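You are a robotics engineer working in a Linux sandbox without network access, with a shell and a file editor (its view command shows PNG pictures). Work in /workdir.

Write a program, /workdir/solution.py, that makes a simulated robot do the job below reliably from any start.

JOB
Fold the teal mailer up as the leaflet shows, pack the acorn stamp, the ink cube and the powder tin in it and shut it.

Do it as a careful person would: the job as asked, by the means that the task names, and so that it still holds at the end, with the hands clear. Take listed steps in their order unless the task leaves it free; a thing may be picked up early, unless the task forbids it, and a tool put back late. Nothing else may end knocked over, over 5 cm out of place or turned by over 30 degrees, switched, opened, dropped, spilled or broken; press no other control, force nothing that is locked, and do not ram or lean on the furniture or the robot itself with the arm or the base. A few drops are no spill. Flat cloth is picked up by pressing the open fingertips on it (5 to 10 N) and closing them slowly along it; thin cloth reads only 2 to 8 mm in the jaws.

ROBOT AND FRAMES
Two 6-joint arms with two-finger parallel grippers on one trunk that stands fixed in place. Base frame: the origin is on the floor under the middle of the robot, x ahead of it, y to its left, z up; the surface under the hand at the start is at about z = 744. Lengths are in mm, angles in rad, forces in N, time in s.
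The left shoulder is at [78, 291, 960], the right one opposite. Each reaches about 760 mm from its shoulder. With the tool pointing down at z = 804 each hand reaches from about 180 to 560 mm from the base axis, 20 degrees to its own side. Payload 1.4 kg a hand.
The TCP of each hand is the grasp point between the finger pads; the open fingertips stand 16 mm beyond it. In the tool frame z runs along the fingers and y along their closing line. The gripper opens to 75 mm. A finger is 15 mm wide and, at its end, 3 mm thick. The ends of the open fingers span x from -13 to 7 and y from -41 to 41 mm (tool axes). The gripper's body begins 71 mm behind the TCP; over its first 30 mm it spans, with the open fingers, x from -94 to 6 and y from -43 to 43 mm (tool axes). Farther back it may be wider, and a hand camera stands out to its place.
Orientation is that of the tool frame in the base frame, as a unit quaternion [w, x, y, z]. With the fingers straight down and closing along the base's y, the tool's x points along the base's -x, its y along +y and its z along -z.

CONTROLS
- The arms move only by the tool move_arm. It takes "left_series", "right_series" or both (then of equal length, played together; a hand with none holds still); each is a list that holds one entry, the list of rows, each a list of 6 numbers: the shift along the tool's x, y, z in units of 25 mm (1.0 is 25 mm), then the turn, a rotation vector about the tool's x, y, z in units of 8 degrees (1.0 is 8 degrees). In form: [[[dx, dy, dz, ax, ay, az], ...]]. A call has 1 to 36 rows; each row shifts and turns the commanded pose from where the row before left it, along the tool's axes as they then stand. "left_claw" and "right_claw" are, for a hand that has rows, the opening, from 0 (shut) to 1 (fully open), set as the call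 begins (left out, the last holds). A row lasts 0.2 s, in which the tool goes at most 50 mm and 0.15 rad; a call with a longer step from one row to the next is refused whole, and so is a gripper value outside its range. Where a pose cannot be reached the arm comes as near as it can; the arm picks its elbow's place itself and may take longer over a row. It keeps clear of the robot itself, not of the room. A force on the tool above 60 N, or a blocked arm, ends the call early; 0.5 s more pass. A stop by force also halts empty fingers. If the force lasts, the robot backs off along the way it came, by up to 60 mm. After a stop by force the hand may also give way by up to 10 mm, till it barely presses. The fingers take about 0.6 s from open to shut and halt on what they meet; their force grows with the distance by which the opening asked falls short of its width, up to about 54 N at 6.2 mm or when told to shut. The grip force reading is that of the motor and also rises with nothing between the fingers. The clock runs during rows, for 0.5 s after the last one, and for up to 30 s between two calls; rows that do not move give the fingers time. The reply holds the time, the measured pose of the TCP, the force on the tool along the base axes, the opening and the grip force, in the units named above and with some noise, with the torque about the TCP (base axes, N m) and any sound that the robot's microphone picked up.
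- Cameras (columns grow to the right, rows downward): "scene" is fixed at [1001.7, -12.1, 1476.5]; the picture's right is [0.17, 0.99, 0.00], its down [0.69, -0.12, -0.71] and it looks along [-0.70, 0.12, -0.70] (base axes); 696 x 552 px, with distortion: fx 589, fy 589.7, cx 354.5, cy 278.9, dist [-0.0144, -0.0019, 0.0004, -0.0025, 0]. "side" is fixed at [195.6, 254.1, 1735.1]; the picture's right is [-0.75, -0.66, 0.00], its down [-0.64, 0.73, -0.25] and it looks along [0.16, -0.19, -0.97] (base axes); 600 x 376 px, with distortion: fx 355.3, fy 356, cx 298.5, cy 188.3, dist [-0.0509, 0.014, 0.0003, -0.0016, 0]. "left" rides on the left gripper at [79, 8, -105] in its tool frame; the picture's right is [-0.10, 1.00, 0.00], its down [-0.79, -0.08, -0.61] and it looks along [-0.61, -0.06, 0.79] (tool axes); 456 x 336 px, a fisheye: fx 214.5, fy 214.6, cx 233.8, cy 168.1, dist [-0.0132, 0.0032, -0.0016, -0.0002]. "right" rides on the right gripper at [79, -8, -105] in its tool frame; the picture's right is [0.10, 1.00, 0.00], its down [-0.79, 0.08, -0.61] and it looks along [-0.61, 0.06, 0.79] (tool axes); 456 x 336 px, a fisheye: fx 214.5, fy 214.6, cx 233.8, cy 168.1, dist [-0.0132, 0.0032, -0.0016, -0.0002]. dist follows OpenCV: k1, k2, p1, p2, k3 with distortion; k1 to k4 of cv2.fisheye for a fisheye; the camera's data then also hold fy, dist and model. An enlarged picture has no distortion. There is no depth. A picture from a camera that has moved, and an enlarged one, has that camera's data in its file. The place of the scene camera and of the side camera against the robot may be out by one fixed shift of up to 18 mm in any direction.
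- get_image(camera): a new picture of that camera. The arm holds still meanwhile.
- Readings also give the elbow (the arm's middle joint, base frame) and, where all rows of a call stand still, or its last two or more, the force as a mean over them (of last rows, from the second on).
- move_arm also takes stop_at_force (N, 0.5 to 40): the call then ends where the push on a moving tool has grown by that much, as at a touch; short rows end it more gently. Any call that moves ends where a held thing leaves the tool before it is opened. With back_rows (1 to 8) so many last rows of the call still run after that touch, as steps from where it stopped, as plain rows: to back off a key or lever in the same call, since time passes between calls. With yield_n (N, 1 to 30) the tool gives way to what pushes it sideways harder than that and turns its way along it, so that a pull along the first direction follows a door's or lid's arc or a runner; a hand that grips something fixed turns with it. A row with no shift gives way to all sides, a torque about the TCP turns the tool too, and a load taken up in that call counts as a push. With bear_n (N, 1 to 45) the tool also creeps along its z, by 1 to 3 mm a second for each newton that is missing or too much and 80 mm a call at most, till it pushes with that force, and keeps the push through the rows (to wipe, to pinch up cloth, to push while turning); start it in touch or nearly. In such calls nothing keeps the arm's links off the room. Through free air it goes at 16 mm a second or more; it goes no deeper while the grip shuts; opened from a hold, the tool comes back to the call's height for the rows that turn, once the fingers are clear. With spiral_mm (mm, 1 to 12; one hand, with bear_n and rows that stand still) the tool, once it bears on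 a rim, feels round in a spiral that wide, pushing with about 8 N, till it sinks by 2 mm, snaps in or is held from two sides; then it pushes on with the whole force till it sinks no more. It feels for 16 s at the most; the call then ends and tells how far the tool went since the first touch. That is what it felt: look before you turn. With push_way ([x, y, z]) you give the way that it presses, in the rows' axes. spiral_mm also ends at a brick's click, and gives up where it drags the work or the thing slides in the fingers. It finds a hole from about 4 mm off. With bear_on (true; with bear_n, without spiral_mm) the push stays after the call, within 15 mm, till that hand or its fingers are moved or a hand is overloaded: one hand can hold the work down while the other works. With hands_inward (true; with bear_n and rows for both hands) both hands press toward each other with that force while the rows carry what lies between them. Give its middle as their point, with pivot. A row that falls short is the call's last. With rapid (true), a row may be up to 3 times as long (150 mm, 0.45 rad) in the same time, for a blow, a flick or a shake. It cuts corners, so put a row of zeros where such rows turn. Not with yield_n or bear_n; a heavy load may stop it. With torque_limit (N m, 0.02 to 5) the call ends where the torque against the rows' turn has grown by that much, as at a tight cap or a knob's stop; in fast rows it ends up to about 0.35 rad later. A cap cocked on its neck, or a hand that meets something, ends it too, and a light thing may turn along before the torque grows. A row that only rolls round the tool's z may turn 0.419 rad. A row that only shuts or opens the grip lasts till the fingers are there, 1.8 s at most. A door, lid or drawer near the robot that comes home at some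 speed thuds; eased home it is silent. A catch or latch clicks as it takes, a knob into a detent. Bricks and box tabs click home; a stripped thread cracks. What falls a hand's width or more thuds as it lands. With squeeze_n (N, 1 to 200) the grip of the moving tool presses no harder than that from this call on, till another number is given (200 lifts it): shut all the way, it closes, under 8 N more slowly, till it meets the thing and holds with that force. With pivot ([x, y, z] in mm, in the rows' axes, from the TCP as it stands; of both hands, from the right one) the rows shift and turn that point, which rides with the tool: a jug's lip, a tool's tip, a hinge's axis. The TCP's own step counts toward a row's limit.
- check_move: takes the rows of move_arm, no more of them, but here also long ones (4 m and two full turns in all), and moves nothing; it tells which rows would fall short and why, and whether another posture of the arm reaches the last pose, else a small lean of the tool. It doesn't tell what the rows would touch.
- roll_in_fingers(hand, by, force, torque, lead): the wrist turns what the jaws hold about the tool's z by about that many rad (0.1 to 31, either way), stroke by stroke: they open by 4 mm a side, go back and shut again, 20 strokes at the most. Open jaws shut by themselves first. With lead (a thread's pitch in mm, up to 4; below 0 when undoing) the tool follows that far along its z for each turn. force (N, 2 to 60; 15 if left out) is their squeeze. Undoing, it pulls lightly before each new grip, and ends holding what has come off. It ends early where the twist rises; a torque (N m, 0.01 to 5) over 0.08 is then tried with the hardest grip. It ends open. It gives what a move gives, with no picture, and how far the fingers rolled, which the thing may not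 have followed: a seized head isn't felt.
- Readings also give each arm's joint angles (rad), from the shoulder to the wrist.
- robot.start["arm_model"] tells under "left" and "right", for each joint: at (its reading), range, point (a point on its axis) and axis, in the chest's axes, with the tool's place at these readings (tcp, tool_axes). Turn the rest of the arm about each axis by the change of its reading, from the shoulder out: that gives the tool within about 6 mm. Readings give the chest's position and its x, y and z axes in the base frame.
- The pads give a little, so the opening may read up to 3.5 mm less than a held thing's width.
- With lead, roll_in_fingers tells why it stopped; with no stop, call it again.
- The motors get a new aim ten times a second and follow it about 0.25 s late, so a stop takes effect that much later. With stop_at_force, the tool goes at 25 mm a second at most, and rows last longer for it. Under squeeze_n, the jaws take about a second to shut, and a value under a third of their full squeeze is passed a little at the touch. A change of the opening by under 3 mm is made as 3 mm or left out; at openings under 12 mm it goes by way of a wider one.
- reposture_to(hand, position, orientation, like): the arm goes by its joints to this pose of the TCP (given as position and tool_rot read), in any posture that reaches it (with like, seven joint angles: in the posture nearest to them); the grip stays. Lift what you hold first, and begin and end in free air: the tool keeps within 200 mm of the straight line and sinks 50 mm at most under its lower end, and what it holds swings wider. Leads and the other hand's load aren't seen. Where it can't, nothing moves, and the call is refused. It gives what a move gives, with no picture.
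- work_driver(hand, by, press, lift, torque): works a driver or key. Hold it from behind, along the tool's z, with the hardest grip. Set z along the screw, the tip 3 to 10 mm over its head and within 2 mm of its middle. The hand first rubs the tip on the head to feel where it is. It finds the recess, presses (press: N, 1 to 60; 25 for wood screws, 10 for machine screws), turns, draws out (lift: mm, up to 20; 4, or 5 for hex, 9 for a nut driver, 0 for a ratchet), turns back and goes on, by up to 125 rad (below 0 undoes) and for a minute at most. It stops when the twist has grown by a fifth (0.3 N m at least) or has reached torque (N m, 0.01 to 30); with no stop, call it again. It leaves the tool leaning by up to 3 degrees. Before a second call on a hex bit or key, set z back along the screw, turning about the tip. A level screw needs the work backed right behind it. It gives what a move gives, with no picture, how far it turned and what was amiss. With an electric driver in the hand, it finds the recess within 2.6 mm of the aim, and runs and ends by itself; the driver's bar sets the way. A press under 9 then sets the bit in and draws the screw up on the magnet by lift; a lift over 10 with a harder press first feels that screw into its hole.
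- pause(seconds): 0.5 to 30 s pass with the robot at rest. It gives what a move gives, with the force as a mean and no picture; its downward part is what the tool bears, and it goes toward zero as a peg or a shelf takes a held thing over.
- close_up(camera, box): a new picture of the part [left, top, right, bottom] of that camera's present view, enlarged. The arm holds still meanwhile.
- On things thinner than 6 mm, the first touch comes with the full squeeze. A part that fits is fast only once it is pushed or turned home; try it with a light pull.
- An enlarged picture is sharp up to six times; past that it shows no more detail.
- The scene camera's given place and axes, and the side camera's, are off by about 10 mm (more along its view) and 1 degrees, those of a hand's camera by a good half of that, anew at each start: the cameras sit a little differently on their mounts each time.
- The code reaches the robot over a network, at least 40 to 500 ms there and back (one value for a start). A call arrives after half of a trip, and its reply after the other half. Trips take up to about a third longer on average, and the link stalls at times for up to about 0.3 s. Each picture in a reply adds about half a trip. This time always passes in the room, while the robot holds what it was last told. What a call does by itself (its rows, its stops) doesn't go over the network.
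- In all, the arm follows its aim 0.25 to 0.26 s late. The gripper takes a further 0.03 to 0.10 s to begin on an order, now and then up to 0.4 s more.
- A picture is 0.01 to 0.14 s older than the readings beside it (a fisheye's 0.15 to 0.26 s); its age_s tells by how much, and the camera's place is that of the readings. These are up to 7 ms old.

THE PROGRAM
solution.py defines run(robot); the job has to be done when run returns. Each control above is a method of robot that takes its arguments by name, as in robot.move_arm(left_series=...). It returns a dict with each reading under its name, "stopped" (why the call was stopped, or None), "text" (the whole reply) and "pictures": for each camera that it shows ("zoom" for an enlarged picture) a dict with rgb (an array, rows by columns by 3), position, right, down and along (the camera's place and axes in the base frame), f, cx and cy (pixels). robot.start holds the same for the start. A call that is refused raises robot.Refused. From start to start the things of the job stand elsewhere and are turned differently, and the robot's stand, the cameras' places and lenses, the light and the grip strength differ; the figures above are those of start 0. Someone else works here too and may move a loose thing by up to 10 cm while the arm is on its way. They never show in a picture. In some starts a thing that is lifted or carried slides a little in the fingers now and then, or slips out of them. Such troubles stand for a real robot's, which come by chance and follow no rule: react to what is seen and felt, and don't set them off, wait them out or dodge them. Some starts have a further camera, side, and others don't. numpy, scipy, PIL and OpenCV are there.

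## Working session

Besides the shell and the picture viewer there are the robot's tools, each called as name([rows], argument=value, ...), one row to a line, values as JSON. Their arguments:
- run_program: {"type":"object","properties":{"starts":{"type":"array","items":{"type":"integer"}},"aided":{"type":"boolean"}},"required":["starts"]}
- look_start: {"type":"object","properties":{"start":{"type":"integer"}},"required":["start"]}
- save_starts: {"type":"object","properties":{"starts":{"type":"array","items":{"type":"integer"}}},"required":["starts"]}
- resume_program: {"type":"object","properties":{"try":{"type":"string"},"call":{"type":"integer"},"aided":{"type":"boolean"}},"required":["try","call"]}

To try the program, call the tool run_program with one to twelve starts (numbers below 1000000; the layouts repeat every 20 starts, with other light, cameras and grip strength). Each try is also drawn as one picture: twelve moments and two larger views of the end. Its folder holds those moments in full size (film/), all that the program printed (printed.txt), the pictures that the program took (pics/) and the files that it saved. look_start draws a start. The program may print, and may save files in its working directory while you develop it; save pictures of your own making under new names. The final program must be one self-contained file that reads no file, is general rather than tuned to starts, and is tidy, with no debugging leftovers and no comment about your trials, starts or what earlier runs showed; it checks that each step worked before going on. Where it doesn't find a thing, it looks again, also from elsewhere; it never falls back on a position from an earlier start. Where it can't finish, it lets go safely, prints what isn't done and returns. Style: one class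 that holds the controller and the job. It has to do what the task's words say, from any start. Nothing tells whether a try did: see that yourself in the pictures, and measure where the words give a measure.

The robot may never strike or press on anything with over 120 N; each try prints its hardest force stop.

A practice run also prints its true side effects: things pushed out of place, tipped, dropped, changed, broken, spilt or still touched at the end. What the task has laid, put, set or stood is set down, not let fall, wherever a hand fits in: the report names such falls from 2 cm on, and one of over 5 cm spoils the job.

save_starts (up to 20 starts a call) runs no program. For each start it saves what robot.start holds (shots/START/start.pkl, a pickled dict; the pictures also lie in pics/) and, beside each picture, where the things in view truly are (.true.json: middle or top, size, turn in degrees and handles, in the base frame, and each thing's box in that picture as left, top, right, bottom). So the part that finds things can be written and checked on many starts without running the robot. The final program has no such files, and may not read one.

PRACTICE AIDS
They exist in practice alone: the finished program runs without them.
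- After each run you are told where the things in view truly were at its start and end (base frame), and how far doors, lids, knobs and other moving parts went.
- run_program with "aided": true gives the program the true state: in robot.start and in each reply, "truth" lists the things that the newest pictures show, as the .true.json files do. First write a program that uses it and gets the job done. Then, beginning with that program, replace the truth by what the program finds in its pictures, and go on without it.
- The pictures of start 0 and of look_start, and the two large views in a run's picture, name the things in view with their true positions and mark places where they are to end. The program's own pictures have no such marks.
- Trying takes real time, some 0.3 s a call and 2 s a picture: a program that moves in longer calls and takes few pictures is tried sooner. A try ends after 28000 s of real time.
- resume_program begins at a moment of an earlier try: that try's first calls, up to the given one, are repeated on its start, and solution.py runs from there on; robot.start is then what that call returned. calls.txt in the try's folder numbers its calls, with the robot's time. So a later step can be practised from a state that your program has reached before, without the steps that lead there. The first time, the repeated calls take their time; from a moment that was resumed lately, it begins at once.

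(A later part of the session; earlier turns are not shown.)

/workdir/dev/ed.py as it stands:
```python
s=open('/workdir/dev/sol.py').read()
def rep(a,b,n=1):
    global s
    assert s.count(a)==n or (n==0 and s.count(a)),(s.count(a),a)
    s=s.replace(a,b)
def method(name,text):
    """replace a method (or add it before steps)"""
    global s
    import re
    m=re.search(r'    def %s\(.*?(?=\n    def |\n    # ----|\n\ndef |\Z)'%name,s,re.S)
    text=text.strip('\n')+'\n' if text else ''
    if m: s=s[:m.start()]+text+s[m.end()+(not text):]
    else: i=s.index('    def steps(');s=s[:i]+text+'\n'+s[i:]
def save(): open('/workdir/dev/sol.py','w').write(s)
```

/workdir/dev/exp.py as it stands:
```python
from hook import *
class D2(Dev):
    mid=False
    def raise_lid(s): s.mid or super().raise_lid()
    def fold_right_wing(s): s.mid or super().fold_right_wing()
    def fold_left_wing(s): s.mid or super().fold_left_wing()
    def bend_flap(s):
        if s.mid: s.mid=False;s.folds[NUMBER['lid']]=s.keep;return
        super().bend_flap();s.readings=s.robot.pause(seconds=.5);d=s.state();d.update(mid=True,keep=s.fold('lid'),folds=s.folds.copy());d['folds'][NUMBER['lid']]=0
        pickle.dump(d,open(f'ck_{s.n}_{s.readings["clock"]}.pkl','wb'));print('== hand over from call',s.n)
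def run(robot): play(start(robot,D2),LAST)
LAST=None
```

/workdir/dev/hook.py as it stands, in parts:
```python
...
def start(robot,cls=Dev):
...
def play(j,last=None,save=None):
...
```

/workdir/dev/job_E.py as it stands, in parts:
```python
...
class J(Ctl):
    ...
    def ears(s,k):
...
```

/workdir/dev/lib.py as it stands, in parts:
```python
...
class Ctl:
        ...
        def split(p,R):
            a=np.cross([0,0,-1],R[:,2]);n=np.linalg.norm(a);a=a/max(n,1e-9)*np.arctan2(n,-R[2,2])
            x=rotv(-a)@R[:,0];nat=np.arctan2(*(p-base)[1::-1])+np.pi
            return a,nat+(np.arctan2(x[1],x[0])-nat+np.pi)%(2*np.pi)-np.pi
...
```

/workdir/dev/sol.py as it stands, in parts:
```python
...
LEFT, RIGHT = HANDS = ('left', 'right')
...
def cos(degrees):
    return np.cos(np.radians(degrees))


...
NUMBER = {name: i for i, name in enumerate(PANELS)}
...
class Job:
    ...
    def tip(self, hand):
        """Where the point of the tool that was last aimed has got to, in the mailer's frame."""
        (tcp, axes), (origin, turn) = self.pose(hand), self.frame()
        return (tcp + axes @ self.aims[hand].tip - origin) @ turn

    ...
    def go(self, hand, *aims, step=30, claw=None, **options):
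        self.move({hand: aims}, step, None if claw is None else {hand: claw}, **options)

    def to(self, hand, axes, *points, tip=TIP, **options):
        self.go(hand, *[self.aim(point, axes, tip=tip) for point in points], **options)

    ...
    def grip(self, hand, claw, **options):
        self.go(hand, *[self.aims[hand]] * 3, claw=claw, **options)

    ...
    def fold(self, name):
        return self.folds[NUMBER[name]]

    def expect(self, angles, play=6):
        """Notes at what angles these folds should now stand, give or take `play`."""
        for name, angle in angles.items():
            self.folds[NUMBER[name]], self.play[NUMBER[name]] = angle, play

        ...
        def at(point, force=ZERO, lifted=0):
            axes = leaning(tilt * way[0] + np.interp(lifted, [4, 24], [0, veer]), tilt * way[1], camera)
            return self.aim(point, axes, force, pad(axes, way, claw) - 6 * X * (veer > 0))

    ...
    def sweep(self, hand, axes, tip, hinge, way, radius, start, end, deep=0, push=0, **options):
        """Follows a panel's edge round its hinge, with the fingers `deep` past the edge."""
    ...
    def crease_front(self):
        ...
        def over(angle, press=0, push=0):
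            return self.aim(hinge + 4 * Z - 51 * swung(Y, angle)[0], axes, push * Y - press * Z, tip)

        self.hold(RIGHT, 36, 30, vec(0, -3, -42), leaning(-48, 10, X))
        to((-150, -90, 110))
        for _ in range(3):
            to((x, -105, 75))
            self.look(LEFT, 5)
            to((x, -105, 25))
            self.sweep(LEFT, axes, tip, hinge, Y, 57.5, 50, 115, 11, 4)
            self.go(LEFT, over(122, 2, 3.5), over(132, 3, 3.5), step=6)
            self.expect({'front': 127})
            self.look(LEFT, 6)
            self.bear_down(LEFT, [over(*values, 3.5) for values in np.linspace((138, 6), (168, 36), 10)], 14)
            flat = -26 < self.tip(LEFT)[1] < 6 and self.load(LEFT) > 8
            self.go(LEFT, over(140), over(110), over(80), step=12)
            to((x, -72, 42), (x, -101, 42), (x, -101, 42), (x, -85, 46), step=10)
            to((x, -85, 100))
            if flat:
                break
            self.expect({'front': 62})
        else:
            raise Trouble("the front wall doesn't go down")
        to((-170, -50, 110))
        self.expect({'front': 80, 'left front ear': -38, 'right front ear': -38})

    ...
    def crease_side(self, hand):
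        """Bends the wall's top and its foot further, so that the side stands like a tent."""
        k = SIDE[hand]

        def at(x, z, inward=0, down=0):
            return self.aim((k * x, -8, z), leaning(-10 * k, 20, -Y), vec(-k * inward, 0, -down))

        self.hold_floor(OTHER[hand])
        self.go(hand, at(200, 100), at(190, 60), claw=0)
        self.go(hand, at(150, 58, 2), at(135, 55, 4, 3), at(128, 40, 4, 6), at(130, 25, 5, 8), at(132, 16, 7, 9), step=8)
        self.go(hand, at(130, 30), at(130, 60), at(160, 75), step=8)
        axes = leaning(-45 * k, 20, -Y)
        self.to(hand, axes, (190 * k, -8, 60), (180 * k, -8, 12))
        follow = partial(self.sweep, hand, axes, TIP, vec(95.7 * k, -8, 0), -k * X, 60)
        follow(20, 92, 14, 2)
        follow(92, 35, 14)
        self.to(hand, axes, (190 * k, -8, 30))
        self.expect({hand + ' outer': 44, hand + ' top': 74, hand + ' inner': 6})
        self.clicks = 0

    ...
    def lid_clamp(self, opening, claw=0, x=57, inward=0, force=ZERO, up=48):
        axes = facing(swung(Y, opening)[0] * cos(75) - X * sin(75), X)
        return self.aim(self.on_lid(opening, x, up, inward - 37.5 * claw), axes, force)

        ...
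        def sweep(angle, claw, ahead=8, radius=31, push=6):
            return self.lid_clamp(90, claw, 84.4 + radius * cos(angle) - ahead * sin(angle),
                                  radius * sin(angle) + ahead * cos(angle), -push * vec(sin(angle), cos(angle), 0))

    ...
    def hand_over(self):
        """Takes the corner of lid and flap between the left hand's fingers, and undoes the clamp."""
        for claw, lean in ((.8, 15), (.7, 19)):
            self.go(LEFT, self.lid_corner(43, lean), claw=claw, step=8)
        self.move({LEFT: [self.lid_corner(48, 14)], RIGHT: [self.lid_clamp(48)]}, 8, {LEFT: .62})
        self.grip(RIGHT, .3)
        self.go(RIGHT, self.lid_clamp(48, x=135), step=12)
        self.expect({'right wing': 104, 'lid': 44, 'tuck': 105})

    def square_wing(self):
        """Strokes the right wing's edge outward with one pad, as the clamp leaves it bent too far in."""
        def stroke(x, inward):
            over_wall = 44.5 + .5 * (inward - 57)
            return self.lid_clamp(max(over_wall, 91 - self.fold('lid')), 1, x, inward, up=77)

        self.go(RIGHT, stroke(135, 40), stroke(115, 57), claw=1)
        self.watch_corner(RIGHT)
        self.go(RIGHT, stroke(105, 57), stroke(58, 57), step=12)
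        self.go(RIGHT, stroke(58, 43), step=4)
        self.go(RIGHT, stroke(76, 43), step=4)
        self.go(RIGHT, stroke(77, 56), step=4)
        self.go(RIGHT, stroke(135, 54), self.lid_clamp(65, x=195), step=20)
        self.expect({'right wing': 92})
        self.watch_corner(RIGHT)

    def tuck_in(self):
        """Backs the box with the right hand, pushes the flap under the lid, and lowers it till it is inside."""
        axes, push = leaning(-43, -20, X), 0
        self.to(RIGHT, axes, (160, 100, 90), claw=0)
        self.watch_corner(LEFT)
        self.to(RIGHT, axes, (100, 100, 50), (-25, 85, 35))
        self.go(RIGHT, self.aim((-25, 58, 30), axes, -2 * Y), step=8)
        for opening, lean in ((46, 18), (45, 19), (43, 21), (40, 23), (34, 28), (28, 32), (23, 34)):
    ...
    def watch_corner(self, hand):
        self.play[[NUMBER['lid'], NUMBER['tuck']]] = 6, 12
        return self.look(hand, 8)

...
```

```bash
cd /workdir && python - <<'E'
import sys
sys.path.insert(0,'/workdir/dev')
from ed import *
rep("""            to((x, -105, 25))
            self.sweep(LEFT, axes, tip, hinge, Y, 57.5, 50, 115, 11, 4)
""","""            start = max(60, self.fold('front'))
            to(*[(x, -76 - 57.5 * cos(start), z) for z in (75, 72, 25)])
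            self.sweep(LEFT, axes, tip, hinge, Y, 57.5, start - 10, 115, 11, 4)
""",1)
rep("self.expect({'front': 62})","self.expect({'front': 73}, 11)",1)
rep("RIGHT: [self.lid_clamp(48)]}, 8, {LEFT: .62})","RIGHT: [self.lid_clamp(48)]}, 8, {LEFT: .65})",1)
method('square_wing','''    def square_wing(self):
        """Strokes the right wing's edge outward with one pad, as the clamp leaves it bent too far in.

        If the wing doesn't follow, the left hand lets the flap out of its way and the stroke is made again.
        """
        def stroke(x, inward):
            over_wall = 44.5 + .5 * (inward - 57)
            return self.lid_clamp(max(over_wall, 91 - self.fold('lid')), 1, x, inward, up=77)

        for again in range(3):
            if again:
                self.grip(LEFT, .71)
            self.go(RIGHT, stroke(135, 40), stroke(115, 57), claw=1)
            self.watch_corner(RIGHT)
            self.go(RIGHT, stroke(105, 57), stroke(58, 57), step=12)
            self.go(RIGHT, stroke(58, 43 - 2 * again), step=4)
            self.go(RIGHT, stroke(76, 43 - 2 * again), step=4)
            self.go(RIGHT, stroke(77, 56), step=4)
            self.go(RIGHT, stroke(135, 54), self.lid_clamp(65, x=195), step=20)
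            self.expect({'right wing': 105}, 20)
            if self.watch_corner(RIGHT) and self.fold('right wing') < 94:
                break
''')
save()
E
diff dev/sol.py dev/sol_96.py | grep -c '^[<>]'; grep '^== hand' runs/092_start175/out.txt; dev/devmode; python -c "
import sys;sys.path.insert(0,'dev');import sol"
```

```text
36
== hand over from call 449
```

resume_program(try="092_start175", call=449, aided=true)

```text
start 175: the program ran to its end; ended at 857 s after 61 calls; force stops 0; side effects: none; picture: runs/097_start175/film.png
truly, at the start (base frame, mm): teal mailer middle [312.0, 124.0, 735.0], turned -78.0 degrees; acorn stamp middle [291.0, -231.0, 752.0], turned 81.0 degrees; teal mailer inside top [316.0, 125.0, 737.0], turned -78.0 degrees; ink cube middle [362.0, -245.0, 751.0], turned 67.0 degrees; powder tin middle [430.0, -270.0, 751.0], turned 85.0 degrees; stamp set parts board middle [361.0, -249.0, 738.0], turned 75.0 degrees; teal mailer right front ear middle [257.0, -6.0, 735.0], turned to -0.0 degrees (shut 90.0, open 0.0); teal mailer right outer wall middle [338.0, 2.0, 735.0], turned to -0.0 degrees (shut 90.0, open 0.0); teal mailer front wall middle [231.0, 107.0, 735.0], turned to 0.0 degrees (shut 90.0, open 0.0); teal mailer right wall top middle [345.0, -29.0, 735.0], turned to 0.0 degrees (shut 90.0, open 0.0); teal mailer right inner wall middle [352.0, -60.0, 735.0], turned to 0.0 degrees (shut 90.0, open 0.0); teal mailer right back ear middle [416.0, 28.0, 735.0], turned to 0.0 degrees (shut 90.0, open 0.0); teal mailer back wall middle [393.0, 142.0, 735.0], turned to -0.0 degrees (shut 90.0, open 0.0); teal mailer left front ear middle [208.0, 221.0, 735.0], turned to -0.0 degrees (shut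 90.0, open 0.0); teal mailer left outer wall middle [286.0, 247.0, 735.0], turned to -0.0 degrees (shut 90.0, open 0.0); teal mailer right lid wing middle [496.0, 56.0, 735.0], turned to 0.0 degrees (shut 90.0, open 0.0)
truly, at the end (base frame, mm): teal mailer middle [355.0, 137.0, 735.0], turned -97.0 degrees; acorn stamp middle [349.0, 98.0, 747.0], turned 83.0 degrees; teal mailer inside top [359.0, 136.0, 737.0], turned -97.0 degrees; ink cube middle [353.0, 143.0, 746.0], turned 173.0 degrees; powder tin middle [360.0, 192.0, 746.0], turned 164.0 degrees; stamp set parts board middle [372.0, -248.0, 738.0], turned 75.0 degrees; teal mailer left wall top middle [367.0, 229.0, 793.0], turned to 90.0 degrees (shut 90.0, open 0.0); teal mailer left front ear middle [337.0, 233.0, 763.0], turned to 89.5 degrees (shut 90.0, open 0.0); teal mailer left outer wall middle [367.0, 232.0, 765.0], turned to 89.5 degrees (shut 90.0, open 0.0); teal mailer left lid wing middle [367.0, 221.0, 770.0], turned to 88.2 degrees (shut 90.0, open 0.0); teal mailer left inner wall middle [366.0, 225.0, 765.0], turned to 90.0 degrees (shut 90.0, open 0.0); teal mailer left back ear middle [396.0, 225.0, 763.0], turned to 89.5 degrees (shut 90.0, open 0.0); teal mailer lid middle [355.0, 137.0, 791.0], turned to 91.5 degrees (shut 90.0, open 0.0); teal mailer front wall middle [301.0, 144.0, 764.0], turned to 89.4 degrees (shut 90.0, open 0.0); teal mailer tuck flap middle [304.0, 144.0, 763.0], turned to 88.1 degrees (shut 90.0, open 0.0); teal mailer back wall middle [408.0, 130.0, 765.0], turned to 91.0 degrees (shut 90.0, open 0.0)
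truly, parts that move: teal mailer right front ear turns from 90 (shut) to 0 (open) degrees: -0 at the start, -78.2 to 168.7 on the way, 89.5 at the end; teal mailer right outer wall turns from 90 (shut) to 0 (open) degrees: -0 at the start, -0 to 90.4 on the way, 89.6 at the end; teal mailer front wall turns from 90 (shut) to 0 (open) degrees: 0 at the start, 0 to 161.4 on the way, 89.4 at the end; teal mailer right wall top turns from 90 (shut) to 0 (open) degrees: 0 at the start, 0 to 148.3 on the way, 93.9 at the end; teal mailer right inner wall turns from 90 (shut) to 0 (open) degrees: 0 at the start, 0 to 108.8 on the way, 86.2 at the end; teal mailer right back ear turns from 90 (shut) to 0 (open) degrees: 0 at the start, -77.9 to 165.6 on the way, 89.5 at the end; teal mailer back wall turns from 90 (shut) to 0 (open) degrees: -0 at the start, -0 to 160.9 on the way, 91 at the end; teal mailer left front ear turns from 90 (shut) to 0 (open) degrees: -0 at the start, -78.2 to 169.6 on the way, 89.5 at the end
 1607#510 R 442 -7 200 e 1 -3 1 F -1 0 1 g10 | 
OK to 18 call 510 clock 856.8
```

```bash
cd /workdir; ls runs | tail -n 4; cut -c1-125 runs/097_start175/out.txt | sed -n 2,36p; tail -n 6 runs/097_start175/out.txt | cut -c1-260
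```

```text
096_start191
096_start195
097_start175
0_sim
== 18 shut the lid, from call 449
 1508#450 L -27 -16 98 e -2 -2 -1 F -1 1 4 g60 | tf=102 X=362
 1508#451 L -27 -15 99 e -2 -2 -1 F 0 5 0 g52 | tf=111 X=360
 1509#452 L -29 -10 104 e -4 -1 -1 F 0 -4 5 g48 R 58 19 95 e 1 -3 1 F 1 1 0 g5 GIVE 0 7 | l=40 tf=115 X=358
 1510#453 R 59 18 92 e 2 -4 -1 F 1 -1 -2 g22 GIVE 0 7 | rlw=149 Ax=41
 1511#454 R 137 19 93 e 2 -3 -1 F -1 2 -2 g22 GIVE 0 8 | rlw=103
 1526#455 R 115 -16 102 e 0 -3 1 F 2 0 0 g75 GIVE 1 14 | 
 1557 look73 R 0.61  d 5 1 0 -1 tip 2 -2 0 rw=97(103)
 1528#457 R 60 -13 105 e 2 -3 1 F 2 -1 1 g75 GIVE 0 9 | 
 1529#458 R 60 -5 108 e 2 -5 -5 F 0 -1 1 g75 GIVE 0 7 | 
 1530#459 R 78 -4 109 e 2 -4 -4 F -2 -1 -4 g75 GIVE 0 5 | rlw=87 X=360
 1531#460 R 77 -12 105 e 0 -2 0 F 1 -1 0 g75 GIVE 0 7 | 
 1532#461 R 196 33 101 e 1 -1 0 F 0 0 0 g75 GIVE 1 15 | 
 1557 look74 R 0.90  d -1 -4 0 2 tip -3 -7 0 rw=84(87)
 1540#463 R 160 97 90 e 0 -3 0 F 2 -5 2 g0 | Ax=39
 1557 look75 L 0.73  d -1 3 0 -1 tip 3 1 0 rw=84(87)
 1542#465 R -24 82 36 e 1 -3 1 F 6 -6 2 g0 | 
 1543#466 R -23 54 29 e 2 -4 -1 F -3 6 0 g0 | X=358 Px=-54
 1557 look76 L 0.69  d -2 1 0 0 tip 0 2 0 rw=84(87)
 1549#468 L -26 -15 101 e -1 -6 -3 F -1 -3 1 g43 | l=43 tf=121 X=355
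 1557 look77 L 0.65  d -2 0 0 1 tip 0 2 0 t=108(121) rw=84(87)
 1549#470 L -26 -14 99 e -1 -4 -3 F 0 5 1 g43 | 
 1557 look78 L 0.70  d -1 0 0 0 tip 0 0 0
 1549#472 L -26 -15 97 e -2 -4 -3 F 1 1 3 g43 | l=46
 1557 look79 L 0.68  d -1 0 0 0 tip -1 1 0
 1549#474 L -27 -17 95 e -2 -3 -1 F 0 3 2 g43 | l=48
 1557 look80 L 0.67  d -1 1 0 0 tip 1 1 0 t=111(120)
 1549#476 L -27 -21 87 e -2 -3 -2 F 0 0 2 g44 | l=55 tf=119 X=353 Ay=0
 1557 look81 L 0.56  d 1 0 0 1 tip 0 -1 0 t=116(120)
 1549#478 L -27 -26 78 e -2 -4 -3 F -1 -2 6 g44 | l=63
 1557 look82 L 0.62  d -2 1 0 -1 tip 1 1 0 t=94(118)
 1549#480 L -26 -27 71 e -2 -2 -2 F -1 -1 5 g44 | l=69 tf=115
 1557 look83 L 0.68  d -1 0 0 0 tip 0 1 0
 1552#482 L -26 -26 71 e -3 -1 -2 F 2 1 2 g43 | Iy=-1
 1553#483 R 151 26 114 e 1 -4 -1 F -1 3 0 g0 | 
 1605#506 L -226 -72 222 e -1 0 0 F 1 0 -1 g59 | 
 1607#507 L -253 -99 200 e 0 1 0 F 1 -1 -2 g59 | 
 1603#508 R 222 -24 107 e 1 -2 -1 F -1 2 0 g10 | 
 1605#509 R 245 -36 173 e 1 -2 -1 F 2 -3 -1 g10 | 
 1607#510 R 442 -7 200 e 1 -3 1 F -1 0 1 g10 | 
OK to 18 call 510 clock 856.8 
```

```bash
cd /workdir && cp dev/exp.py dev/exp_plain.py && python - <<'E'
s=open('/workdir/dev/exp.py').read()
s=s.replace("def run(robot): play(start(robot,D2),LAST)","""class D3(D2):
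    once=True;twice=True
    def load(s,h):
        if s.once and sys._getframe(1).f_code.co_name=='crease_front': s.once=False;return 0
        return super().load(h)
    def watch_corner(s,h):
        wide=s.play[NUMBER['right wing']]==20;r=super().watch_corner(h)
        if wide and s.twice: s.twice=False;return False
        return r
def run(robot): play(start(robot,D3),LAST)""")
open('/workdir/dev/exp.py','w').write(s)
E
dev/devmode
```

```text
(no output)
```

run_program(starts=[196,221], aided=true)

```text
start 196: the program ran to its end; ended at 880 s after 531 calls; force stops 0; side effects: none; picture: runs/098_start196/film.png
truly, at the start (base frame, mm): teal mailer middle [454.0, 179.0, 746.0], turned -71.0 degrees; acorn stamp middle [617.0, -73.0, 763.0], turned -27.0 degrees; teal mailer inside top [457.0, 180.0, 748.0], turned -71.0 degrees; ink cube middle [578.0, -140.0, 762.0], turned -41.0 degrees; powder tin middle [529.0, -202.0, 763.0], turned -23.0 degrees; teal mailer front wall middle [375.0, 153.0, 746.0], turned to 0.0 degrees (shut 90.0, open 0.0); teal mailer left front ear middle [339.0, 263.0, 746.0], turned to -0.0 degrees (shut 90.0, open 0.0); teal mailer right front ear middle [413.0, 43.0, 746.0], turned to -0.0 degrees (shut 90.0, open 0.0); teal mailer left outer wall middle [414.0, 298.0, 746.0], turned to -0.0 degrees (shut 90.0, open 0.0); teal mailer left wall top middle [403.0, 328.0, 746.0], turned to 0.0 degrees (shut 90.0, open 0.0); teal mailer right outer wall middle [493.0, 61.0, 746.0], turned to -0.0 degrees (shut 90.0, open 0.0); teal mailer back wall middle [532.0, 206.0, 746.0], turned to -0.0 degrees (shut 90.0, open 0.0); teal mailer left inner wall middle [393.0, 359.0, 746.0], turned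 to 0.0 degrees (shut 90.0, open 0.0); teal mailer left back ear middle [494.0, 315.0, 746.0], turned to 0.0 degrees (shut 90.0, open 0.0); teal mailer right wall top middle [504.0, 30.0, 746.0], turned to 0.0 degrees (shut 90.0, open 0.0); teal mailer right back ear middle [568.0, 95.0, 746.0], turned to 0.0 degrees (shut 90.0, open 0.0)
truly, at the end (base frame, mm): teal mailer middle [386.0, 135.0, 746.0], turned -93.0 degrees; acorn stamp middle [390.0, 187.0, 758.0], turned 87.0 degrees; ink cube middle [387.0, 136.0, 757.0], turned -2.0 degrees; powder tin middle [384.0, 89.0, 757.0], turned 53.0 degrees; teal mailer left wall top middle [391.0, 228.0, 805.0], turned to 83.2 degrees (shut 90.0, open 0.0); teal mailer left front ear middle [360.0, 230.0, 774.0], turned to 89.5 degrees (shut 90.0, open 0.0); teal mailer left outer wall middle [391.0, 231.0, 775.0], turned to 89.6 degrees (shut 90.0, open 0.0); teal mailer left inner wall middle [391.0, 224.0, 777.0], turned to 96.1 degrees (shut 90.0, open 0.0); teal mailer left lid wing middle [391.0, 220.0, 781.0], turned to 88.9 degrees (shut 90.0, open 0.0); teal mailer left back ear middle [421.0, 226.0, 773.0], turned to 89.5 degrees (shut 90.0, open 0.0); teal mailer lid middle [386.0, 135.0, 802.0], turned to 91.5 degrees (shut 90.0, open 0.0); teal mailer front wall middle [331.0, 139.0, 775.0], turned to 89.3 degrees (shut 90.0, open 0.0); teal mailer tuck flap middle [334.0, 138.0, 774.0], turned to 88.0 degrees (shut 90.0, open 0.0); teal mailer back wall middle [439.0, 132.0, 775.0], turned to 91.0 degrees (shut 90.0, open 0.0); stamp set parts board middle [575.0, -138.0, 749.0], turned -33.0 degrees; teal mailer right wall top middle [380.0, 43.0, 804.0], turned to 94.7 degrees (shut 90.0, open 0.0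)
truly, parts that move: teal mailer front wall turns from 90 (shut) to 0 (open) degrees: 0 at the start, 0 to 161.9 on the way, 89.3 at the end; teal mailer left front ear turns from 90 (shut) to 0 (open) degrees: -0 at the start, -78.9 to 170.4 on the way, 89.5 at the end; teal mailer right front ear turns from 90 (shut) to 0 (open) degrees: -0 at the start, -78.9 to 169.6 on the way, 89.5 at the end; teal mailer left outer wall turns from 90 (shut) to 0 (open) degrees: -0 at the start, -0 to 90.4 on the way, 89.6 at the end; teal mailer left wall top turns from 90 (shut) to 0 (open) degrees: 0 at the start, 0 to 141.1 on the way, 83.2 at the end; teal mailer right outer wall turns from 90 (shut) to 0 (open) degrees: -0 at the start, -0 to 90.4 on the way, 89.6 at the end; teal mailer back wall turns from 90 (shut) to 0 (open) degrees: -0 at the start, -0 to 160.8 on the way, 91 at the end; teal mailer left inner wall turns from 90 (shut) to 0 (open) degrees: 0 at the start, 0 to 112.3 on the way, 96.1 at the end
 1607#531 R 441 -63 189 e 0 1 0 F 0 2 0 g10 | 
OK to 18 call 531 clock 880.0

start 221: the program ran to its end; ended at 760 s after 448 calls; force stops 0; side effects: none; picture: runs/098_start221/film.png
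truly, at the start (base frame, mm): teal mailer middle [273.0, 65.0, 748.0], turned -84.0 degrees; acorn stamp middle [418.0, -196.0, 765.0], turned 77.0 degrees; teal mailer inside top [277.0, 65.0, 750.0], turned -84.0 degrees; ink cube middle [488.0, -216.0, 764.0], turned 63.0 degrees; powder tin middle [555.0, -246.0, 763.0], turned 81.0 degrees; teal mailer front wall middle [191.0, 57.0, 748.0], turned to 0.0 degrees (shut 90.0, open 0.0); teal mailer back wall middle [356.0, 73.0, 748.0], turned to -0.0 degrees (shut 90.0, open 0.0); teal mailer right outer wall middle [285.0, -60.0, 748.0], turned to -0.0 degrees (shut 90.0, open 0.0); teal mailer right front ear middle [203.0, -59.0, 748.0], turned to -0.0 degrees (shut 90.0, open 0.0); teal mailer right back ear middle [366.0, -43.0, 748.0], turned to 0.0 degrees (shut 90.0, open 0.0); teal mailer right wall top middle [288.0, -92.0, 748.0], turned to 0.0 degrees (shut 90.0, open 0.0); teal mailer left outer wall middle [261.0, 189.0, 748.0], turned to -0.0 degrees (shut 90.0, open 0.0); teal mailer left front ear middle [181.0, 172.0, 748.0], turned to -0.0 degrees (shut 90.0, open 0.0); teal mailer left back ear middle [343.0, 188.0, 748.0], turned to 0.0 degrees (shut 90.0, open 0.0); teal mailer right inner wall middle [291.0, -123.0, 748.0], turned to 0.0 degrees (shut 90.0, open 0.0); teal mailer lid middle [437.0, 81.0, 748.0], turned to -0.0 degrees (shut 90.0, open 0.0)
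truly, at the end (base frame, mm): teal mailer middle [363.0, 120.0, 748.0], turned -86.0 degrees; acorn stamp middle [418.0, -196.0, 765.0], turned 77.0 degrees; teal mailer inside top [367.0, 121.0, 750.0], turned -86.0 degrees; ink cube middle [488.0, -216.0, 764.0], turned 63.0 degrees; powder tin middle [555.0, -246.0, 763.0], turned 81.0 degrees; teal mailer left lid wing middle [433.0, 231.0, 853.0], turned to 1.0 degrees (shut 90.0, open 0.0); teal mailer left wall top middle [356.0, 213.0, 807.0], turned to 82.5 degrees (shut 90.0, open 0.0); teal mailer left front ear middle [326.0, 210.0, 776.0], turned to 89.5 degrees (shut 90.0, open 0.0); teal mailer left outer wall middle [356.0, 216.0, 778.0], turned to 89.6 degrees (shut 90.0, open 0.0); teal mailer left inner wall middle [356.0, 209.0, 779.0], turned to 96.7 degrees (shut 90.0, open 0.0); teal mailer left back ear middle [386.0, 215.0, 776.0], turned to 89.5 degrees (shut 90.0, open 0.0); stamp set parts board middle [487.0, -219.0, 751.0], turned 71.0 degrees; teal mailer lid middle [441.0, 126.0, 853.0], turned to -29.0 degrees (shut 90.0, open 0.0); teal mailer tuck flap middle [478.0, 129.0, 921.0], turned to 0.0 degrees (shut 90.0, open 0.0); teal mailer front wall middle [310.0, 116.0, 777.0], turned to 91.3 degrees (shut 90.0, open 0.0); teal mailer back wall middle [416.0, 124.0, 778.0], turned to 90.6 degrees (shut 90.0, open 0.0)
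truly, parts that move: teal mailer front wall turns from 90 (shut) to 0 (open) degrees: 0 at the start, 0 to 161.5 on the way, 91.3 at the end; teal mailer back wall turns from 90 (shut) to 0 (open) degrees: -0 at the start, -0.1 to 160.7 on the way, 90.6 at the end; teal mailer right outer wall turns from 90 (shut) to 0 (open) degrees: -0 at the start, -0 to 42.8 on the way, 4.3 at the end; teal mailer right front ear turns from 90 (shut) to 0 (open) degrees: -0 at the start, -78.9 to 168.8 on the way, 87.7 at the end; teal mailer right back ear turns from 90 (shut) to 0 (open) degrees: 0 at the start, -77.1 to 162.5 on the way, 59.4 at the end; teal mailer right wall top turns from 90 (shut) to 0 (open) degrees: 0 at the start, -0.1 to 146.1 on the way, 78 at the end; teal mailer left outer wall turns from 90 (shut) to 0 (open) degrees: -0 at the start, -0 to 90.3 on the way, 89.6 at the end; teal mailer left front ear turns from 90 (shut) to 0 (open) degrees: -0 at the start, -78.9 to 170.1 on the way, 89.5 at the end
 1607#448 L -276 -56 189 e -1 -3 -1 F 0 3 1 g10 | 
FAILED 13 roll the right side ["13:the tabs didn't click", "13:the tabs didn't click", "13:the tabs didn't click"]
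```

```bash
cd /workdir && cp dev/exp_plain.py dev/exp.py; for d in runs/098_*; do echo $d; grep 'STOP\|TROUBLE' $d/out.txt | cut -c1-110; sed -n '/^== 4/,/^== 5/p' $d/out.txt | grep -v '^ 910\|^ 983' | tail -n 15 | head -n 13 | cut -c1-100; sed -n '/^== hand over/,$p' $d/out.txt | grep -v look | grep -o ' rlw=[0-9]*\| tf=[0-9]*\| l=[0-9]*' | tr -d '\n'; echo; done
```

```text
runs/098_start196
  STOP 468 stopped in row 2 (left hand): the held thing left the tool; the commanded pose is now the measured 
 996#169 L -23 -58 56 e 1 5 1 F -1 4 -1 g38 | fw=80
 997#170 L -21 -82 47 e 3 3 1 F 0 -2 1 g38 | fw=53 lfe=-7 rfe=-7
 998#171 L -23 -85 99 e 1 0 -1 F 0 0 -2 g38 | fw=72 lfe=-18 rfe=-18
 986#172 L -23 -106 75 e 1 -1 0 F 0 3 0 g38 | 
 987 look33 L 0.87  d 1 -2 0 -1 tip 0 -1 0 lfe=0(-18) rfe=0(-18)
 989#174 L -23 -92 25 e 1 1 0 F 0 0 3 g38 | 
 990#175 L -24 -27 44 e 0 9 1 F -1 -4 2 g38 | fw=126 lfe=-21 rfe=-21
 991#176 L -25 -10 43 e -1 10 1 F 0 -2 2 g38 | fw=139
 993 look34 L 0.79  d 0 1 0 1 tip 1 0 0 f=127(139) lfe=0(-21) rfe=0(-21)
 996#185 L -23 -63 54 e 1 0 0 F 1 1 -1 g38 | fw=94 lfe=-40 rfe=-40
 997#186 L -23 -84 45 e 1 1 -1 F 1 -1 -2 g38 | fw=80
 998#187 L -23 -84 99 e 1 1 -1 F 1 0 -2 g38 | 
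 1004#188 L -169 -51 111 e 1 -1 1 F 2 -3 0 g38 | 
 tf=99 tf=110 l=41 tf=114 rlw=157 rlw=103 tf=112 rlw=87 l=44 tf=105 tf=103 l=46 tf=101 l=50 tf=110 l=53 l=56 l=61 l=67 l=70 tf=108 tf=102 l=68 l=91 tf=88 l=92 rlw=88 tf=88
runs/098_start221
TROUBLE 349 the tabs didn't click
TROUBLE 395 the tabs didn't click
TROUBLE 441 the tabs didn't click
 996#141 L -24 -64 53 e 0 -1 -1 F 0 2 0 g38 | fw=91 rfe=-38 lfe=-38
 997#142 L -26 -84 45 e -2 1 -1 F 0 -2 1 g38 | fw=80
 998#143 L -25 -84 100 e -1 1 0 F 1 0 -3 g38 | 
 986#144 L -23 -105 76 e 1 0 1 F 0 -1 2 g38 | 
 987 look29 L 0.69  d 6 0 0 -1 tip 2 -7 0 f=73(80) lfe=0(-38) lbe=-38(-42) rfe=0(-38)
 989#146 L -22 -93 27 e 2 0 2 F 0 0 2 g38 | 
 990#147 L -25 -27 44 e -1 9 1 F 1 -5 1 g38 | fw=123
 991#148 L -27 -15 41 e -3 5 -1 F 1 -5 1 g38 | fw=136
 993 look30 L 0.86  d 4 1 0 0 tip 1 -4 0 f=126(136) lfe=0(-38) rfe=0(-38)
 996#156 L -24 -64 54 e 0 -1 0 F 0 3 0 g38 | fw=94 rfe=-41 lfe=-41
 997#157 L -24 -85 46 e 0 0 0 F 1 -2 1 g38 | fw=81
 998#158 L -25 -87 99 e -1 -2 -1 F 0 0 -2 g38 | 
 1004#159 L -171 -52 110 e -1 -2 0 F 1 -3 0 g38 | 
```

```bash
cd /workdir && sed -n '/^== 11/,/^TROUBLE/p' runs/098_start221/out.txt | cut -c1-135 | sed -n '1,68p'
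```

```text
== 11 raise the right side, from call 283
 1104#284 R 24 2 6 e -2 1 1 F 1 -2 3 g0 | 
 1104#285 R 26 2 89 e -1 0 -2 F -1 0 -2 g0 | 
 1105#286 R 230 -5 90 e 0 1 0 F -1 3 -1 g0 | 
 1106#287 L -28 -4 89 e -3 -4 -1 F 0 1 -2 g0 | 
 1106 look43 L 0.88  d 1 0 0 0 tip 0 -1 0
 1106#289 L -27 -2 18 e -2 -2 0 F 0 -1 1 g0 | 
 1106#290 L -34 -13 -3 e -9 -13 -9 F -2 -4 36 g0 | 
 887#291 R 217 -7 59 e -1 -1 0 F -1 5 0 g22 | 
 888#292 R 229 -7 25 e 0 -1 1 F -1 -1 1 g22 | 
 889 look44 R 0.88  d 0 -1 0 0 tip -1 0 0
 890#294 R 231 -8 8 e 2 -2 1 F 0 -3 1 g22 | 
 892#295 R 213 -7 0 e -5 -1 1 F 8 -2 5 g23 | 
 894#296 R 188 -7 49 e -2 -1 -3 F 4 -1 2 g22 | rwt=30 riw=28
 896#297 R 197 -7 59 e 0 0 -4 F -1 3 -1 g22 | rwt=10 riw=9
 1117#298 R 224 -7 13 e -1 -1 0 F 0 2 0 g45 | 
 1118#299 R 181 -6 33 e 5 0 -3 F 3 0 -1 g45 | row=3 rwt=28 riw=25
 869#300 R 170 -6 40 e -2 2 -1 F -2 6 0 g2 | row=11
 1123#301 R 147 -5 73 e -4 3 0 F -1 3 1 g2 | row=43 rwt=18 riw=17
 1124#302 R 150 -8 71 e -1 0 -1 F 0 1 0 g34 | row=39 rwt=13 riw=12
 1125#303 R 141 -8 37 e 0 0 -1 F -1 0 1 g34 | row=34
 1126#304 R 142 -8 36 e 2 0 -1 F 1 0 1 g2 | row=38 rwt=11 riw=3
 1127#305 R 150 -13 15 e -3 -5 6 F 4 -4 12 g3 | row=11 rwt=85 riw=22
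 1128#306 R 144 -8 33 e 1 0 -1 F -2 7 0 g2 | row=30 rwt=59 riw=4
 1129#307 R 142 -9 34 e -1 -1 -1 F 0 0 1 g37 | rwt=43 riw=8
 1130#308 R 142 -31 111 e -1 -2 -4 F 1 1 -2 g37 | 
   fw=91 bw=88 row=30 rfe=88 rbe=83 rwt=43 low=90 lfe=90 lbe=90 riw=8 l=-28 lwt=82 liw=97 X=364 Y=121 Z=748 yaw=-86
== 12 crease the right side, from call 309
 1141#310 R 192 -7 61 e 2 1 1 F 1 1 1 g0 | 
 1142#311 R 131 -9 12 e -1 -1 -4 F 7 -1 5 g0 | bw=90 row=0 rfe=98 rbe=97 rwt=146 riw=16
 1143#312 R 160 -8 73 e 0 0 -2 F -2 3 0 g0 | row=3 rfe=100 rwt=144
 1145#313 R 180 -10 10 e 0 -2 -2 F -1 0 0 g0 | 
 1147#314 R 90 -8 49 e -5 0 3 F 1 -1 1 g0 | rbe=100
 1148#315 R 135 -8 21 e -1 0 -2 F 0 0 1 g0 | 
 1149#316 R 190 -8 27 e 0 0 -3 F 0 0 -1 g0 | 
   fw=91 bw=90 row=4 rfe=100 rbe=100 rwt=143 low=90 lfe=90 lbe=90 riw=17 l=-28 lwt=82 liw=97 X=364 Y=121 Z=748 yaw=-86
== 13 roll the right side, from call 317
 1158#318 R 212 -8 27 e -3 2 -1 F 2 0 2 g57 | 
 1162#319 R 127 -5 27 e -1 0 -1 F 1 -3 0 g57 | 
 1162#320 R 113 -4 34 e 0 1 -3 F 1 -1 0 g54 | 
 1162#321 R 104 -6 38 e -1 -1 -1 F 0 2 -1 g54 | 
 1162#322 R 98 -5 39 e 0 0 -1 F 1 -1 0 g54 | 
 1162#323 R 97 -6 35 e -1 -1 0 F 2 -3 0 g49 | 
 1162#324 R 95 -6 31 e -3 -1 1 F -2 1 2 g42 | row=7
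 1162#325 R 95 -5 28 e -3 0 0 F 2 -2 1 g31 | rfe=102
 1162#326 R 95 -6 23 e -3 -1 1 F 1 -3 1 g25 | row=4 rbe=103
 1162#327 R 96 -6 16 e -2 -1 2 F 1 -3 3 g29 | row=0 rfe=105
 1184#328 L -30 -7 2 e -4 -7 -3 F -2 -3 22 g0 | 
 1188#329 R 91 -4 18 e -1 1 3 F -1 2 5 g2 | fw=89 row=12 rfe=91 rbe=91 rwt=90 riw=30
 1189#330 R 92 -4 18 e -1 1 3 F 1 -1 4 g3 | 
 1190#331 R 93 -6 0 e 1 -1 -5 F 0 -1 25 g3 | fw=91 bw=88 row=8
 1191#332 R 91 -6 5 e -1 -1 -3 F 0 1 -1 g13 | rfe=88 rbe=84 rwt=86
 1187#333 R 92 -6 26 e -1 -1 -4 F 0 1 -2 g13 | row=12 rwt=84 riw=28
 1188#334 R 91 -6 28 e -1 -1 -2 F 2 -1 -1 g2 | rfe=90
 1189#335 R 91 -6 28 e -1 -1 -2 F 1 0 1 g3 | 
 1190#336 R 96 -12 12 e 4 -7 7 F 4 -9 50 g3 | bw=91 rfe=92
 1191#337 R 94 -15 8 e 2 -10 0 F 2 -8 8 g14 | row=9 rfe=88 rbe=80
 1187#338 R 93 -14 10 e 1 -9 -5 F 2 -4 0 g14 | 
 1188#339 R 92 -14 11 e 0 -9 -4 F -1 0 2 g2 | row=12 rfe=90 rbe=87
 1189#340 R 92 -14 11 e -1 -9 -4 F 2 -4 1 g3 | rbe=83
 1190#341 R 95 -18 2 e 3 -13 -3 F 2 -6 32 g3 | 
 1191#342 R 93 -16 5 e 1 -11 -3 F 3 -5 2 g14 | row=9 rfe=88 rbe=78 rwt=82
 1187#343 R 90 -7 27 e -2 -2 -3 F -1 2 -1 g14 | row=12
 1188#344 R 92 -7 27 e -1 -2 -3 F 4 -3 1 g2 | rfe=90
 1189#345 R 92 -7 27 e -1 -2 -3 F 1 -1 1 g3 | 
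 1190#346 R 93 -8 0 e 0 -3 -5 F 1 -1 27 g3 | row=9 rbe=68
 1191#347 R 91 -5 5 e -2 0 -3 F 0 0 -1 g14 | rfe=88 rbe=65
 1194#348 R 91 -6 9 e -2 -1 -3 F -2 1 -1 g26 | row=6 rbe=60
```

```bash
cd /workdir && cat > dev/t_cs.py <<'E'
import glob,re,sys,numpy as np
for d in sorted(glob.glob('/workdir/runs/'+sys.argv[1])):
    st={};o=[];k=None
    for l in open(d+'/out.txt'):
        if l.startswith('=='):
            m=re.search('crease the (.).*side',l);k=m and m[1];n=0
            if k: o.append('| %d/%d'%(st[k+'ow'],st[k+'wt']))
        if ' look' in l or l.startswith('=='): continue
        st.update({a:int(b) for a,b in re.findall(r'(\w+)=(-?\d+)',l)})
        if k:
            n+=1;a,b,c=(st.get(k+x,0) for x in('ow','wt','iw'))
            if n==2:
                e=95.7+58.3*np.exp(1j*np.radians(a))+6.6*np.exp(1j*np.radians(a+b))+57.4*np.exp(1j*np.radians(a+b+c))
                o.append('%d/%d/%d e%.0f,%.0f ear%d'%(a,b,c,e.real,e.imag,st[k+'fe']))
            if n in(3,7): o.append('%d/%d'%(a,b))
    print(d[-12:],*o)
E
python dev/t_cs.py '09[248]_*'; cat dev/t_side.py
```

```text
092_start160 | 42/35 0/149/11 e94,23 ear96 26/77 45/77 | 39/36 0/153/9 e94,21 ear99 24/79 44/79
092_start161 | 43/27 6/133/11 e99,39 ear87 33/68 44/68 | 36/32 0/144/19 e94,21 ear98 23/74 44/74
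092_start164 | 41/29 0/142/21 e94,21 ear97 26/74 44/74 | 36/41 0/153/6 e95,24 ear96 24/79 44/79
092_start167 | 41/34 0/151/8 e95,24 ear96 26/77 44/77 | 35/44 2/147/8 e95,28 ear93 25/75 43/75
092_start169 | 35/39 4/143/24 e92,17 ear104 26/74 44/74 | 20/16 7/33/138 e101,13 ear88 17/16 42/16
092_start170 | 38/2 11/13/155 e102,15 ear88 28/3 44/3
092_start174 | 40/27 0/135/29 e94,20 ear96 24/69 44/69 | 40/36 1/109/3 e129,60 ear87 25/55 41/55
092_start175 | 38/33 0/145/22 e93,17 ear101 24/74 44/74 | 40/35 0/148/10 e95,25 ear94 26/76 45/76
094_start176 | 32/42 4/136/27 e93,21 ear101 27/70 45/70 | 28/44 0/150/11 e94,22 ear98 20/78 44/78
094_start177 | 29/54 0/148/16 e93,19 ear100 26/76 45/76 | 34/48 1/151/9 e94,23 ear98 26/78 44/78
094_start178 | 37/46 6/130/34 e92,21 ear102 29/68 45/64 | 32/44 0/148/15 e94,20 ear98 25/78 45/78
094_start180 | 32/53 4/147/18 e92,18 ear104 28/76 45/76 | 27/51 4/150/13 e92,20 ear103 25/78 44/78
094_start181 | 31/51 4/141/2 e100,39 ear86 30/72 44/72 | 33/48 3/139/2 e102,41 ear88 29/72 46/72
094_start190 | 32/46 3/146/12 e94,25 ear96 27/75 45/75 | 31/46 0/151/9 e94,23 ear96 25/78 45/78
098_start196 | 33/50 0/141/24 e93,19 ear100 25/72 44/65 | 28/52 0/157/9 e92,16 ear104 24/81 44/81
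098_start221 | 33/43 1/148/10 e95,25 ear95 26/76 44/69 | 30/43 0/146/16 e94,21 ear98 3/144 3/144
"""replica: one side (raise, crease, roll) with a weaker inner crease and position errors. C=[(inner strength, dx, dz)]"""
import sys,os,pickle,io,contextlib
os.environ['OMP_NUM_THREADS']='1'
import numpy as np,sim,hook,sol
from multiprocessing import Pool
def one(c):
    h,ki,dx,dz=c;h=sol.HANDS[h]
    r=sim.Sim(374,121,-84);r.shot=lambda *a,**k:0;r.L=r.L.astype(float);r.L[r.N.index(h+' inner wall')]*=ki
    k,d=pickle.load(open(f'/tmp/0_sim_keep/k_374,121,-84_{7 if h=="left" else 10}.pkl','rb'));r.load(k);r.start=r.rep();j=hook.revive(d,r)
    o=io.StringIO();res='';log=[];pinch=j.pinch
    def p(*a): j.estimate[sol.PLACE][:3]+=j.frame()[1]@(dx*sol.SIDE[h],0,dz);return pinch(*a)
    j.pinch=p
    with contextlib.redirect_stdout(o):
        try:
            for f in (j.raise_side,j.crease_side,j.roll_side):
                try: f(h)
                finally: log.append('/'.join('%d'%j.truth[h+n]['now'] for n in(' outer wall',' wall top',' inner wall')))
                j.look(h)
        except sol.Trouble as e: res=str(e)
    return f'{c} '+'  '.join(log)+' '+res+('\n'+o.getvalue() if 'v' in sys.argv else '')
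if __name__=='__main__':
    with Pool(2) as p:
        for l in p.imap(one,eval(os.environ['C'])): print(l,flush=True)
```

```bash
cd /workdir && cat > dev/t_cs2.py <<'E'
import glob,re,sys,numpy as np
R=[]
for d in sorted(glob.glob('/workdir/runs/'+sys.argv[1]+'/out.txt')):
    st={};k=None
    for l in open(d):
        if l.startswith('=='): m=re.search('crease the (.).*side',l);k=m and m[1];n=0
        if ' look' in l or l.startswith('=='): continue
        st.update({a:int(b) for a,b in re.findall(r'(\w+)=(-?\d+)',l)})
        if k:
            n+=1;a,b,c=(st.get(k+x,0) for x in('ow','wt','iw'))
            if n==2 and '#' in l:
                w=l.split();R.append((a+b+c,'%s%s %d/%d/%d x%d z%d F%d,%d'%(d[-11:-8],k,a,b,c,abs(int(w[2])),int(w[4]),abs(int(w[10])),int(w[12]))))
print('; '.join(f'{t}: {s}' for t,s in sorted(R)))
E
python dev/t_cs2.py '09[248]_*'; ls /tmp/0_sim_keep | head -n 30 | tr '\n' ' '; grep -n 'mu\b\|fric' dev/sim.py | cut -c1-200 | head
```

```text
113: 174r 1/109/3 x146 z8 F8,2; 144: 181r 3/139/2 x149 z10 F10,2; 147: 181l 4/141/2 x149 z12 F12,4; 150: 161l 6/133/11 x147 z14 F12,4; 157: 167r 2/147/8 x130 z14 F3,3; 158: 175r 0/148/10 x129 z13 F5,3; 159: 164r 0/153/6 x133 z12 F3,4; 159: 167l 0/151/8 x131 z14 F6,4; 159: 221l 1/148/10 x135 z13 F6,4; 160: 160l 0/149/11 x129 z14 F3,2; 160: 190r 0/151/9 x128 z14 F2,2; 161: 176r 0/150/11 x129 z14 F4,2; 161: 177r 1/151/9 x123 z15 F4,3; 161: 190l 3/146/12 x126 z16 F3,3; 162: 160r 0/153/9 x129 z11 F3,3; 162: 221r 0/146/16 x131 z12 F7,5; 163: 161r 0/144/19 x125 z14 F3,2; 163: 164l 0/142/21 x133 z14 F7,2; 163: 178r 0/148/15 x126 z14 F2,2; 164: 174l 0/135/29 x124 z14 F2,3; 164: 177l 0/148/16 x122 z14 F3,1; 165: 196l 0/141/24 x120 z15 F1,3; 166: 196r 0/157/9 x123 z12 F3,3; 167: 175l 0/145/22 x124 z14 F3,3; 167: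 176l 4/136/27 x129 z16 F4,3; 167: 180r 4/150/13 x122 z15 F2,2; 169: 180l 4/147/18 x124 z15 F4,3; 170: 178l 6/130/34 x123 z19 F3,2; 171: 169l 4/143/24 x124 z14 F4,3; 178: 169r 7/33/138 x118 z17 F2,2; 179: 170l 11/13/155 x123 z17 F3,4
k_251,174,-63_0.pkl k_251,174,-63_1.pkl k_273,65,-84_0.pkl k_273,65,-84_1.pkl k_280,188,-61_0.pkl k_280,188,-61_1.pkl k_280,188,-61_2.pkl k_283,190,-61_0.pkl k_283,190,-61_1.pkl k_283,190,-61_2.pkl k_290,110,-84_0.pkl k_290,110,-84_1.pkl k_290,190,-64_0.pkl k_290,190,-64_1.pkl k_290,190,-64_2.pkl k_290,190,-64_3.pkl k_290,190,-64_4.pkl k_290,200,-56_0.pkl k_290,200,-56_1.pkl k_290,200,-56_2.pkl k_290,200,-56_3.pkl k_290,200,-56_4.pkl k_290,200,-60_0.pkl k_290,200,-60_1.pkl k_290,200,-60_2.pkl k_295,200,-62_0.pkl k_295,200,-62_1.pkl k_295,200,-62_2.pkl k_295,200,-62_3.pkl k_325,130,-76_0.pkl 27:        par,o,ax,L,polys=PAN[n];s=f'<body name="p{n}"'+(f' pos="{S([x,y,z+.1])}" euler="0 0 {yaw}"><freejoint/>' if par is None else f'><joint name="{n}" pos="{S([*o,0])}" axis="{S([*ax,0],1)}" arm
30:            s+=f'<geom name="{"".join(w[0] for w in n.split()) or "floor"}{"tab" if t<1.5 else ""}#{i}" {mesh(A,[(*q,h) for q in p for h in(-t,t)])} density="180" friction="{MU}" contype="1" conaff
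36:            W+=f'<body gravcomp="1"><inertial pos="{S(a.pt[min(j+1,5)])}" mass="{[.3,1,.7,.4,.3,.5][j]}" diaginertia=".001 .001 .001"/><joint name="{h}{j}" pos="{S(a.pt[j])}" axis="{S(a.ax[j],1)}" 
39:                if l==j-1: W+=f'<geom name="{c}{["upper","elbow","fore","j4","j5"][i]}" type="capsule" size="{(ra+rb)/2e3}" fromto="{S([F[l][0]+F[l][1]@p,F[l][0]+F[l][1]@q])}" {cc} friction=".6"/>'
40:        W+=f'<body name="{h}" pos="{S(a.tcp)}" quat="{S(np.roll(Rot.from_matrix(a.R0).as_quat(),1),1)}"><geom name="{c}body" type="box" pos="-.044 0 -.08" size=".05 .044 .01" {cc} friction=".6"/><g
44:            for i in range(4): W+=f'<geom name="{c}{"pad" if i==0 else "fin"}{"+-"[k<0]}#{i}" {mesh(A,[(xx,k*yy,l[0]) for l in lv[i:i+2] for xx in(l[1],6.7) for yy in l[2:]])} {cc} friction="{os.en
49:        sz=np.array(t['size'])/2;W+=f'<body name="{t["name"]}" pos="{S([*t["centre"][:2],z-1.5+sz[2]])}" euler="0 0 {t["yaw"]}"><freejoint/><geom name="{t["name"].split()[1]}" '+(f'type="cylinder" 
51:<worldbody><geom name="table" type="plane" pos="0 0 {(z-1.5)/1e3}" size="1 1 1" friction="{MU}" contype="8" conaffinity="15"/>{W}</worldbody><equality>{"".join(eq)}</equality><actuator>{"".join(act
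```

```bash
cd /workdir && python - <<'E'
import sys
sys.path.insert(0,'/workdir/dev')
from ed import *
rep('''        """Bends the wall's top and its foot further, so that the side stands like a tent."""
''','''        """Bends the wall's top and its foot further, so that the side stands like a tent.

        The inner wall is pressed down only so far that its edge doesn't wedge against the ears.
        """
''',1)
rep("""        self.go(hand, at(150, 58, 2), at(135, 55, 4, 3), at(128, 40, 4, 6), at(130, 25, 5, 8), at(132, 16, 7, 9), step=8)
        self.go(hand, at(130, 30), at(130, 60), at(160, 75), step=8)
""","""        self.go(hand, at(150, 58, 2), at(135, 55, 4, 3), at(128, 40, 4, 6), step=8)
        for values in np.linspace((128.5, 36.5, 4.2, 6.5), (132, 16, 7, 9), 9):
            x, _, z = abs(self.tip(hand))
            if z < 8 + .8 * (149 - x):
                break
            self.go(hand, at(*values), step=8)
        self.go(hand, at(130, 40), at(130, 60), at(160, 75), step=8)
""",1)
rep("hand + ' top': 74, hand + ' inner': 6","hand + ' top': 70, hand + ' inner': 6",1)
save()
E
cd dev && C='[(1,1,0,0),(0,1,0,0),(1,.85,3,3),(1,.85,-3,-3),(0,1.2,3,3),(0,.8,-3,3),(1,1.2,-3,-3),(1,1,4,4)]' timeout 550 python t_side.py
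```

```text
(1, 1, 0, 0) 32/44/19  43/57/18  89/82/98 
(0, 1, 0, 0) 32/45/18  44/59/18  89/81/98 
(1, 0.85, 3, 3) 33/43/23  43/53/25  89/82/98 
(1, 0.85, -3, -3) 28/47/22  43/50/26  89/82/98 
(0, 1.2, 3, 3) 32/50/1  43/69/2  89/81/98 
(0, 0.8, -3, 3) 35/44/21  44/53/24  89/81/97 
(1, 1.2, -3, -3) 29/50/4  43/68/4  89/82/98 
(1, 1, 4, 4) 34/41/17  43/58/19  89/82/98 
```

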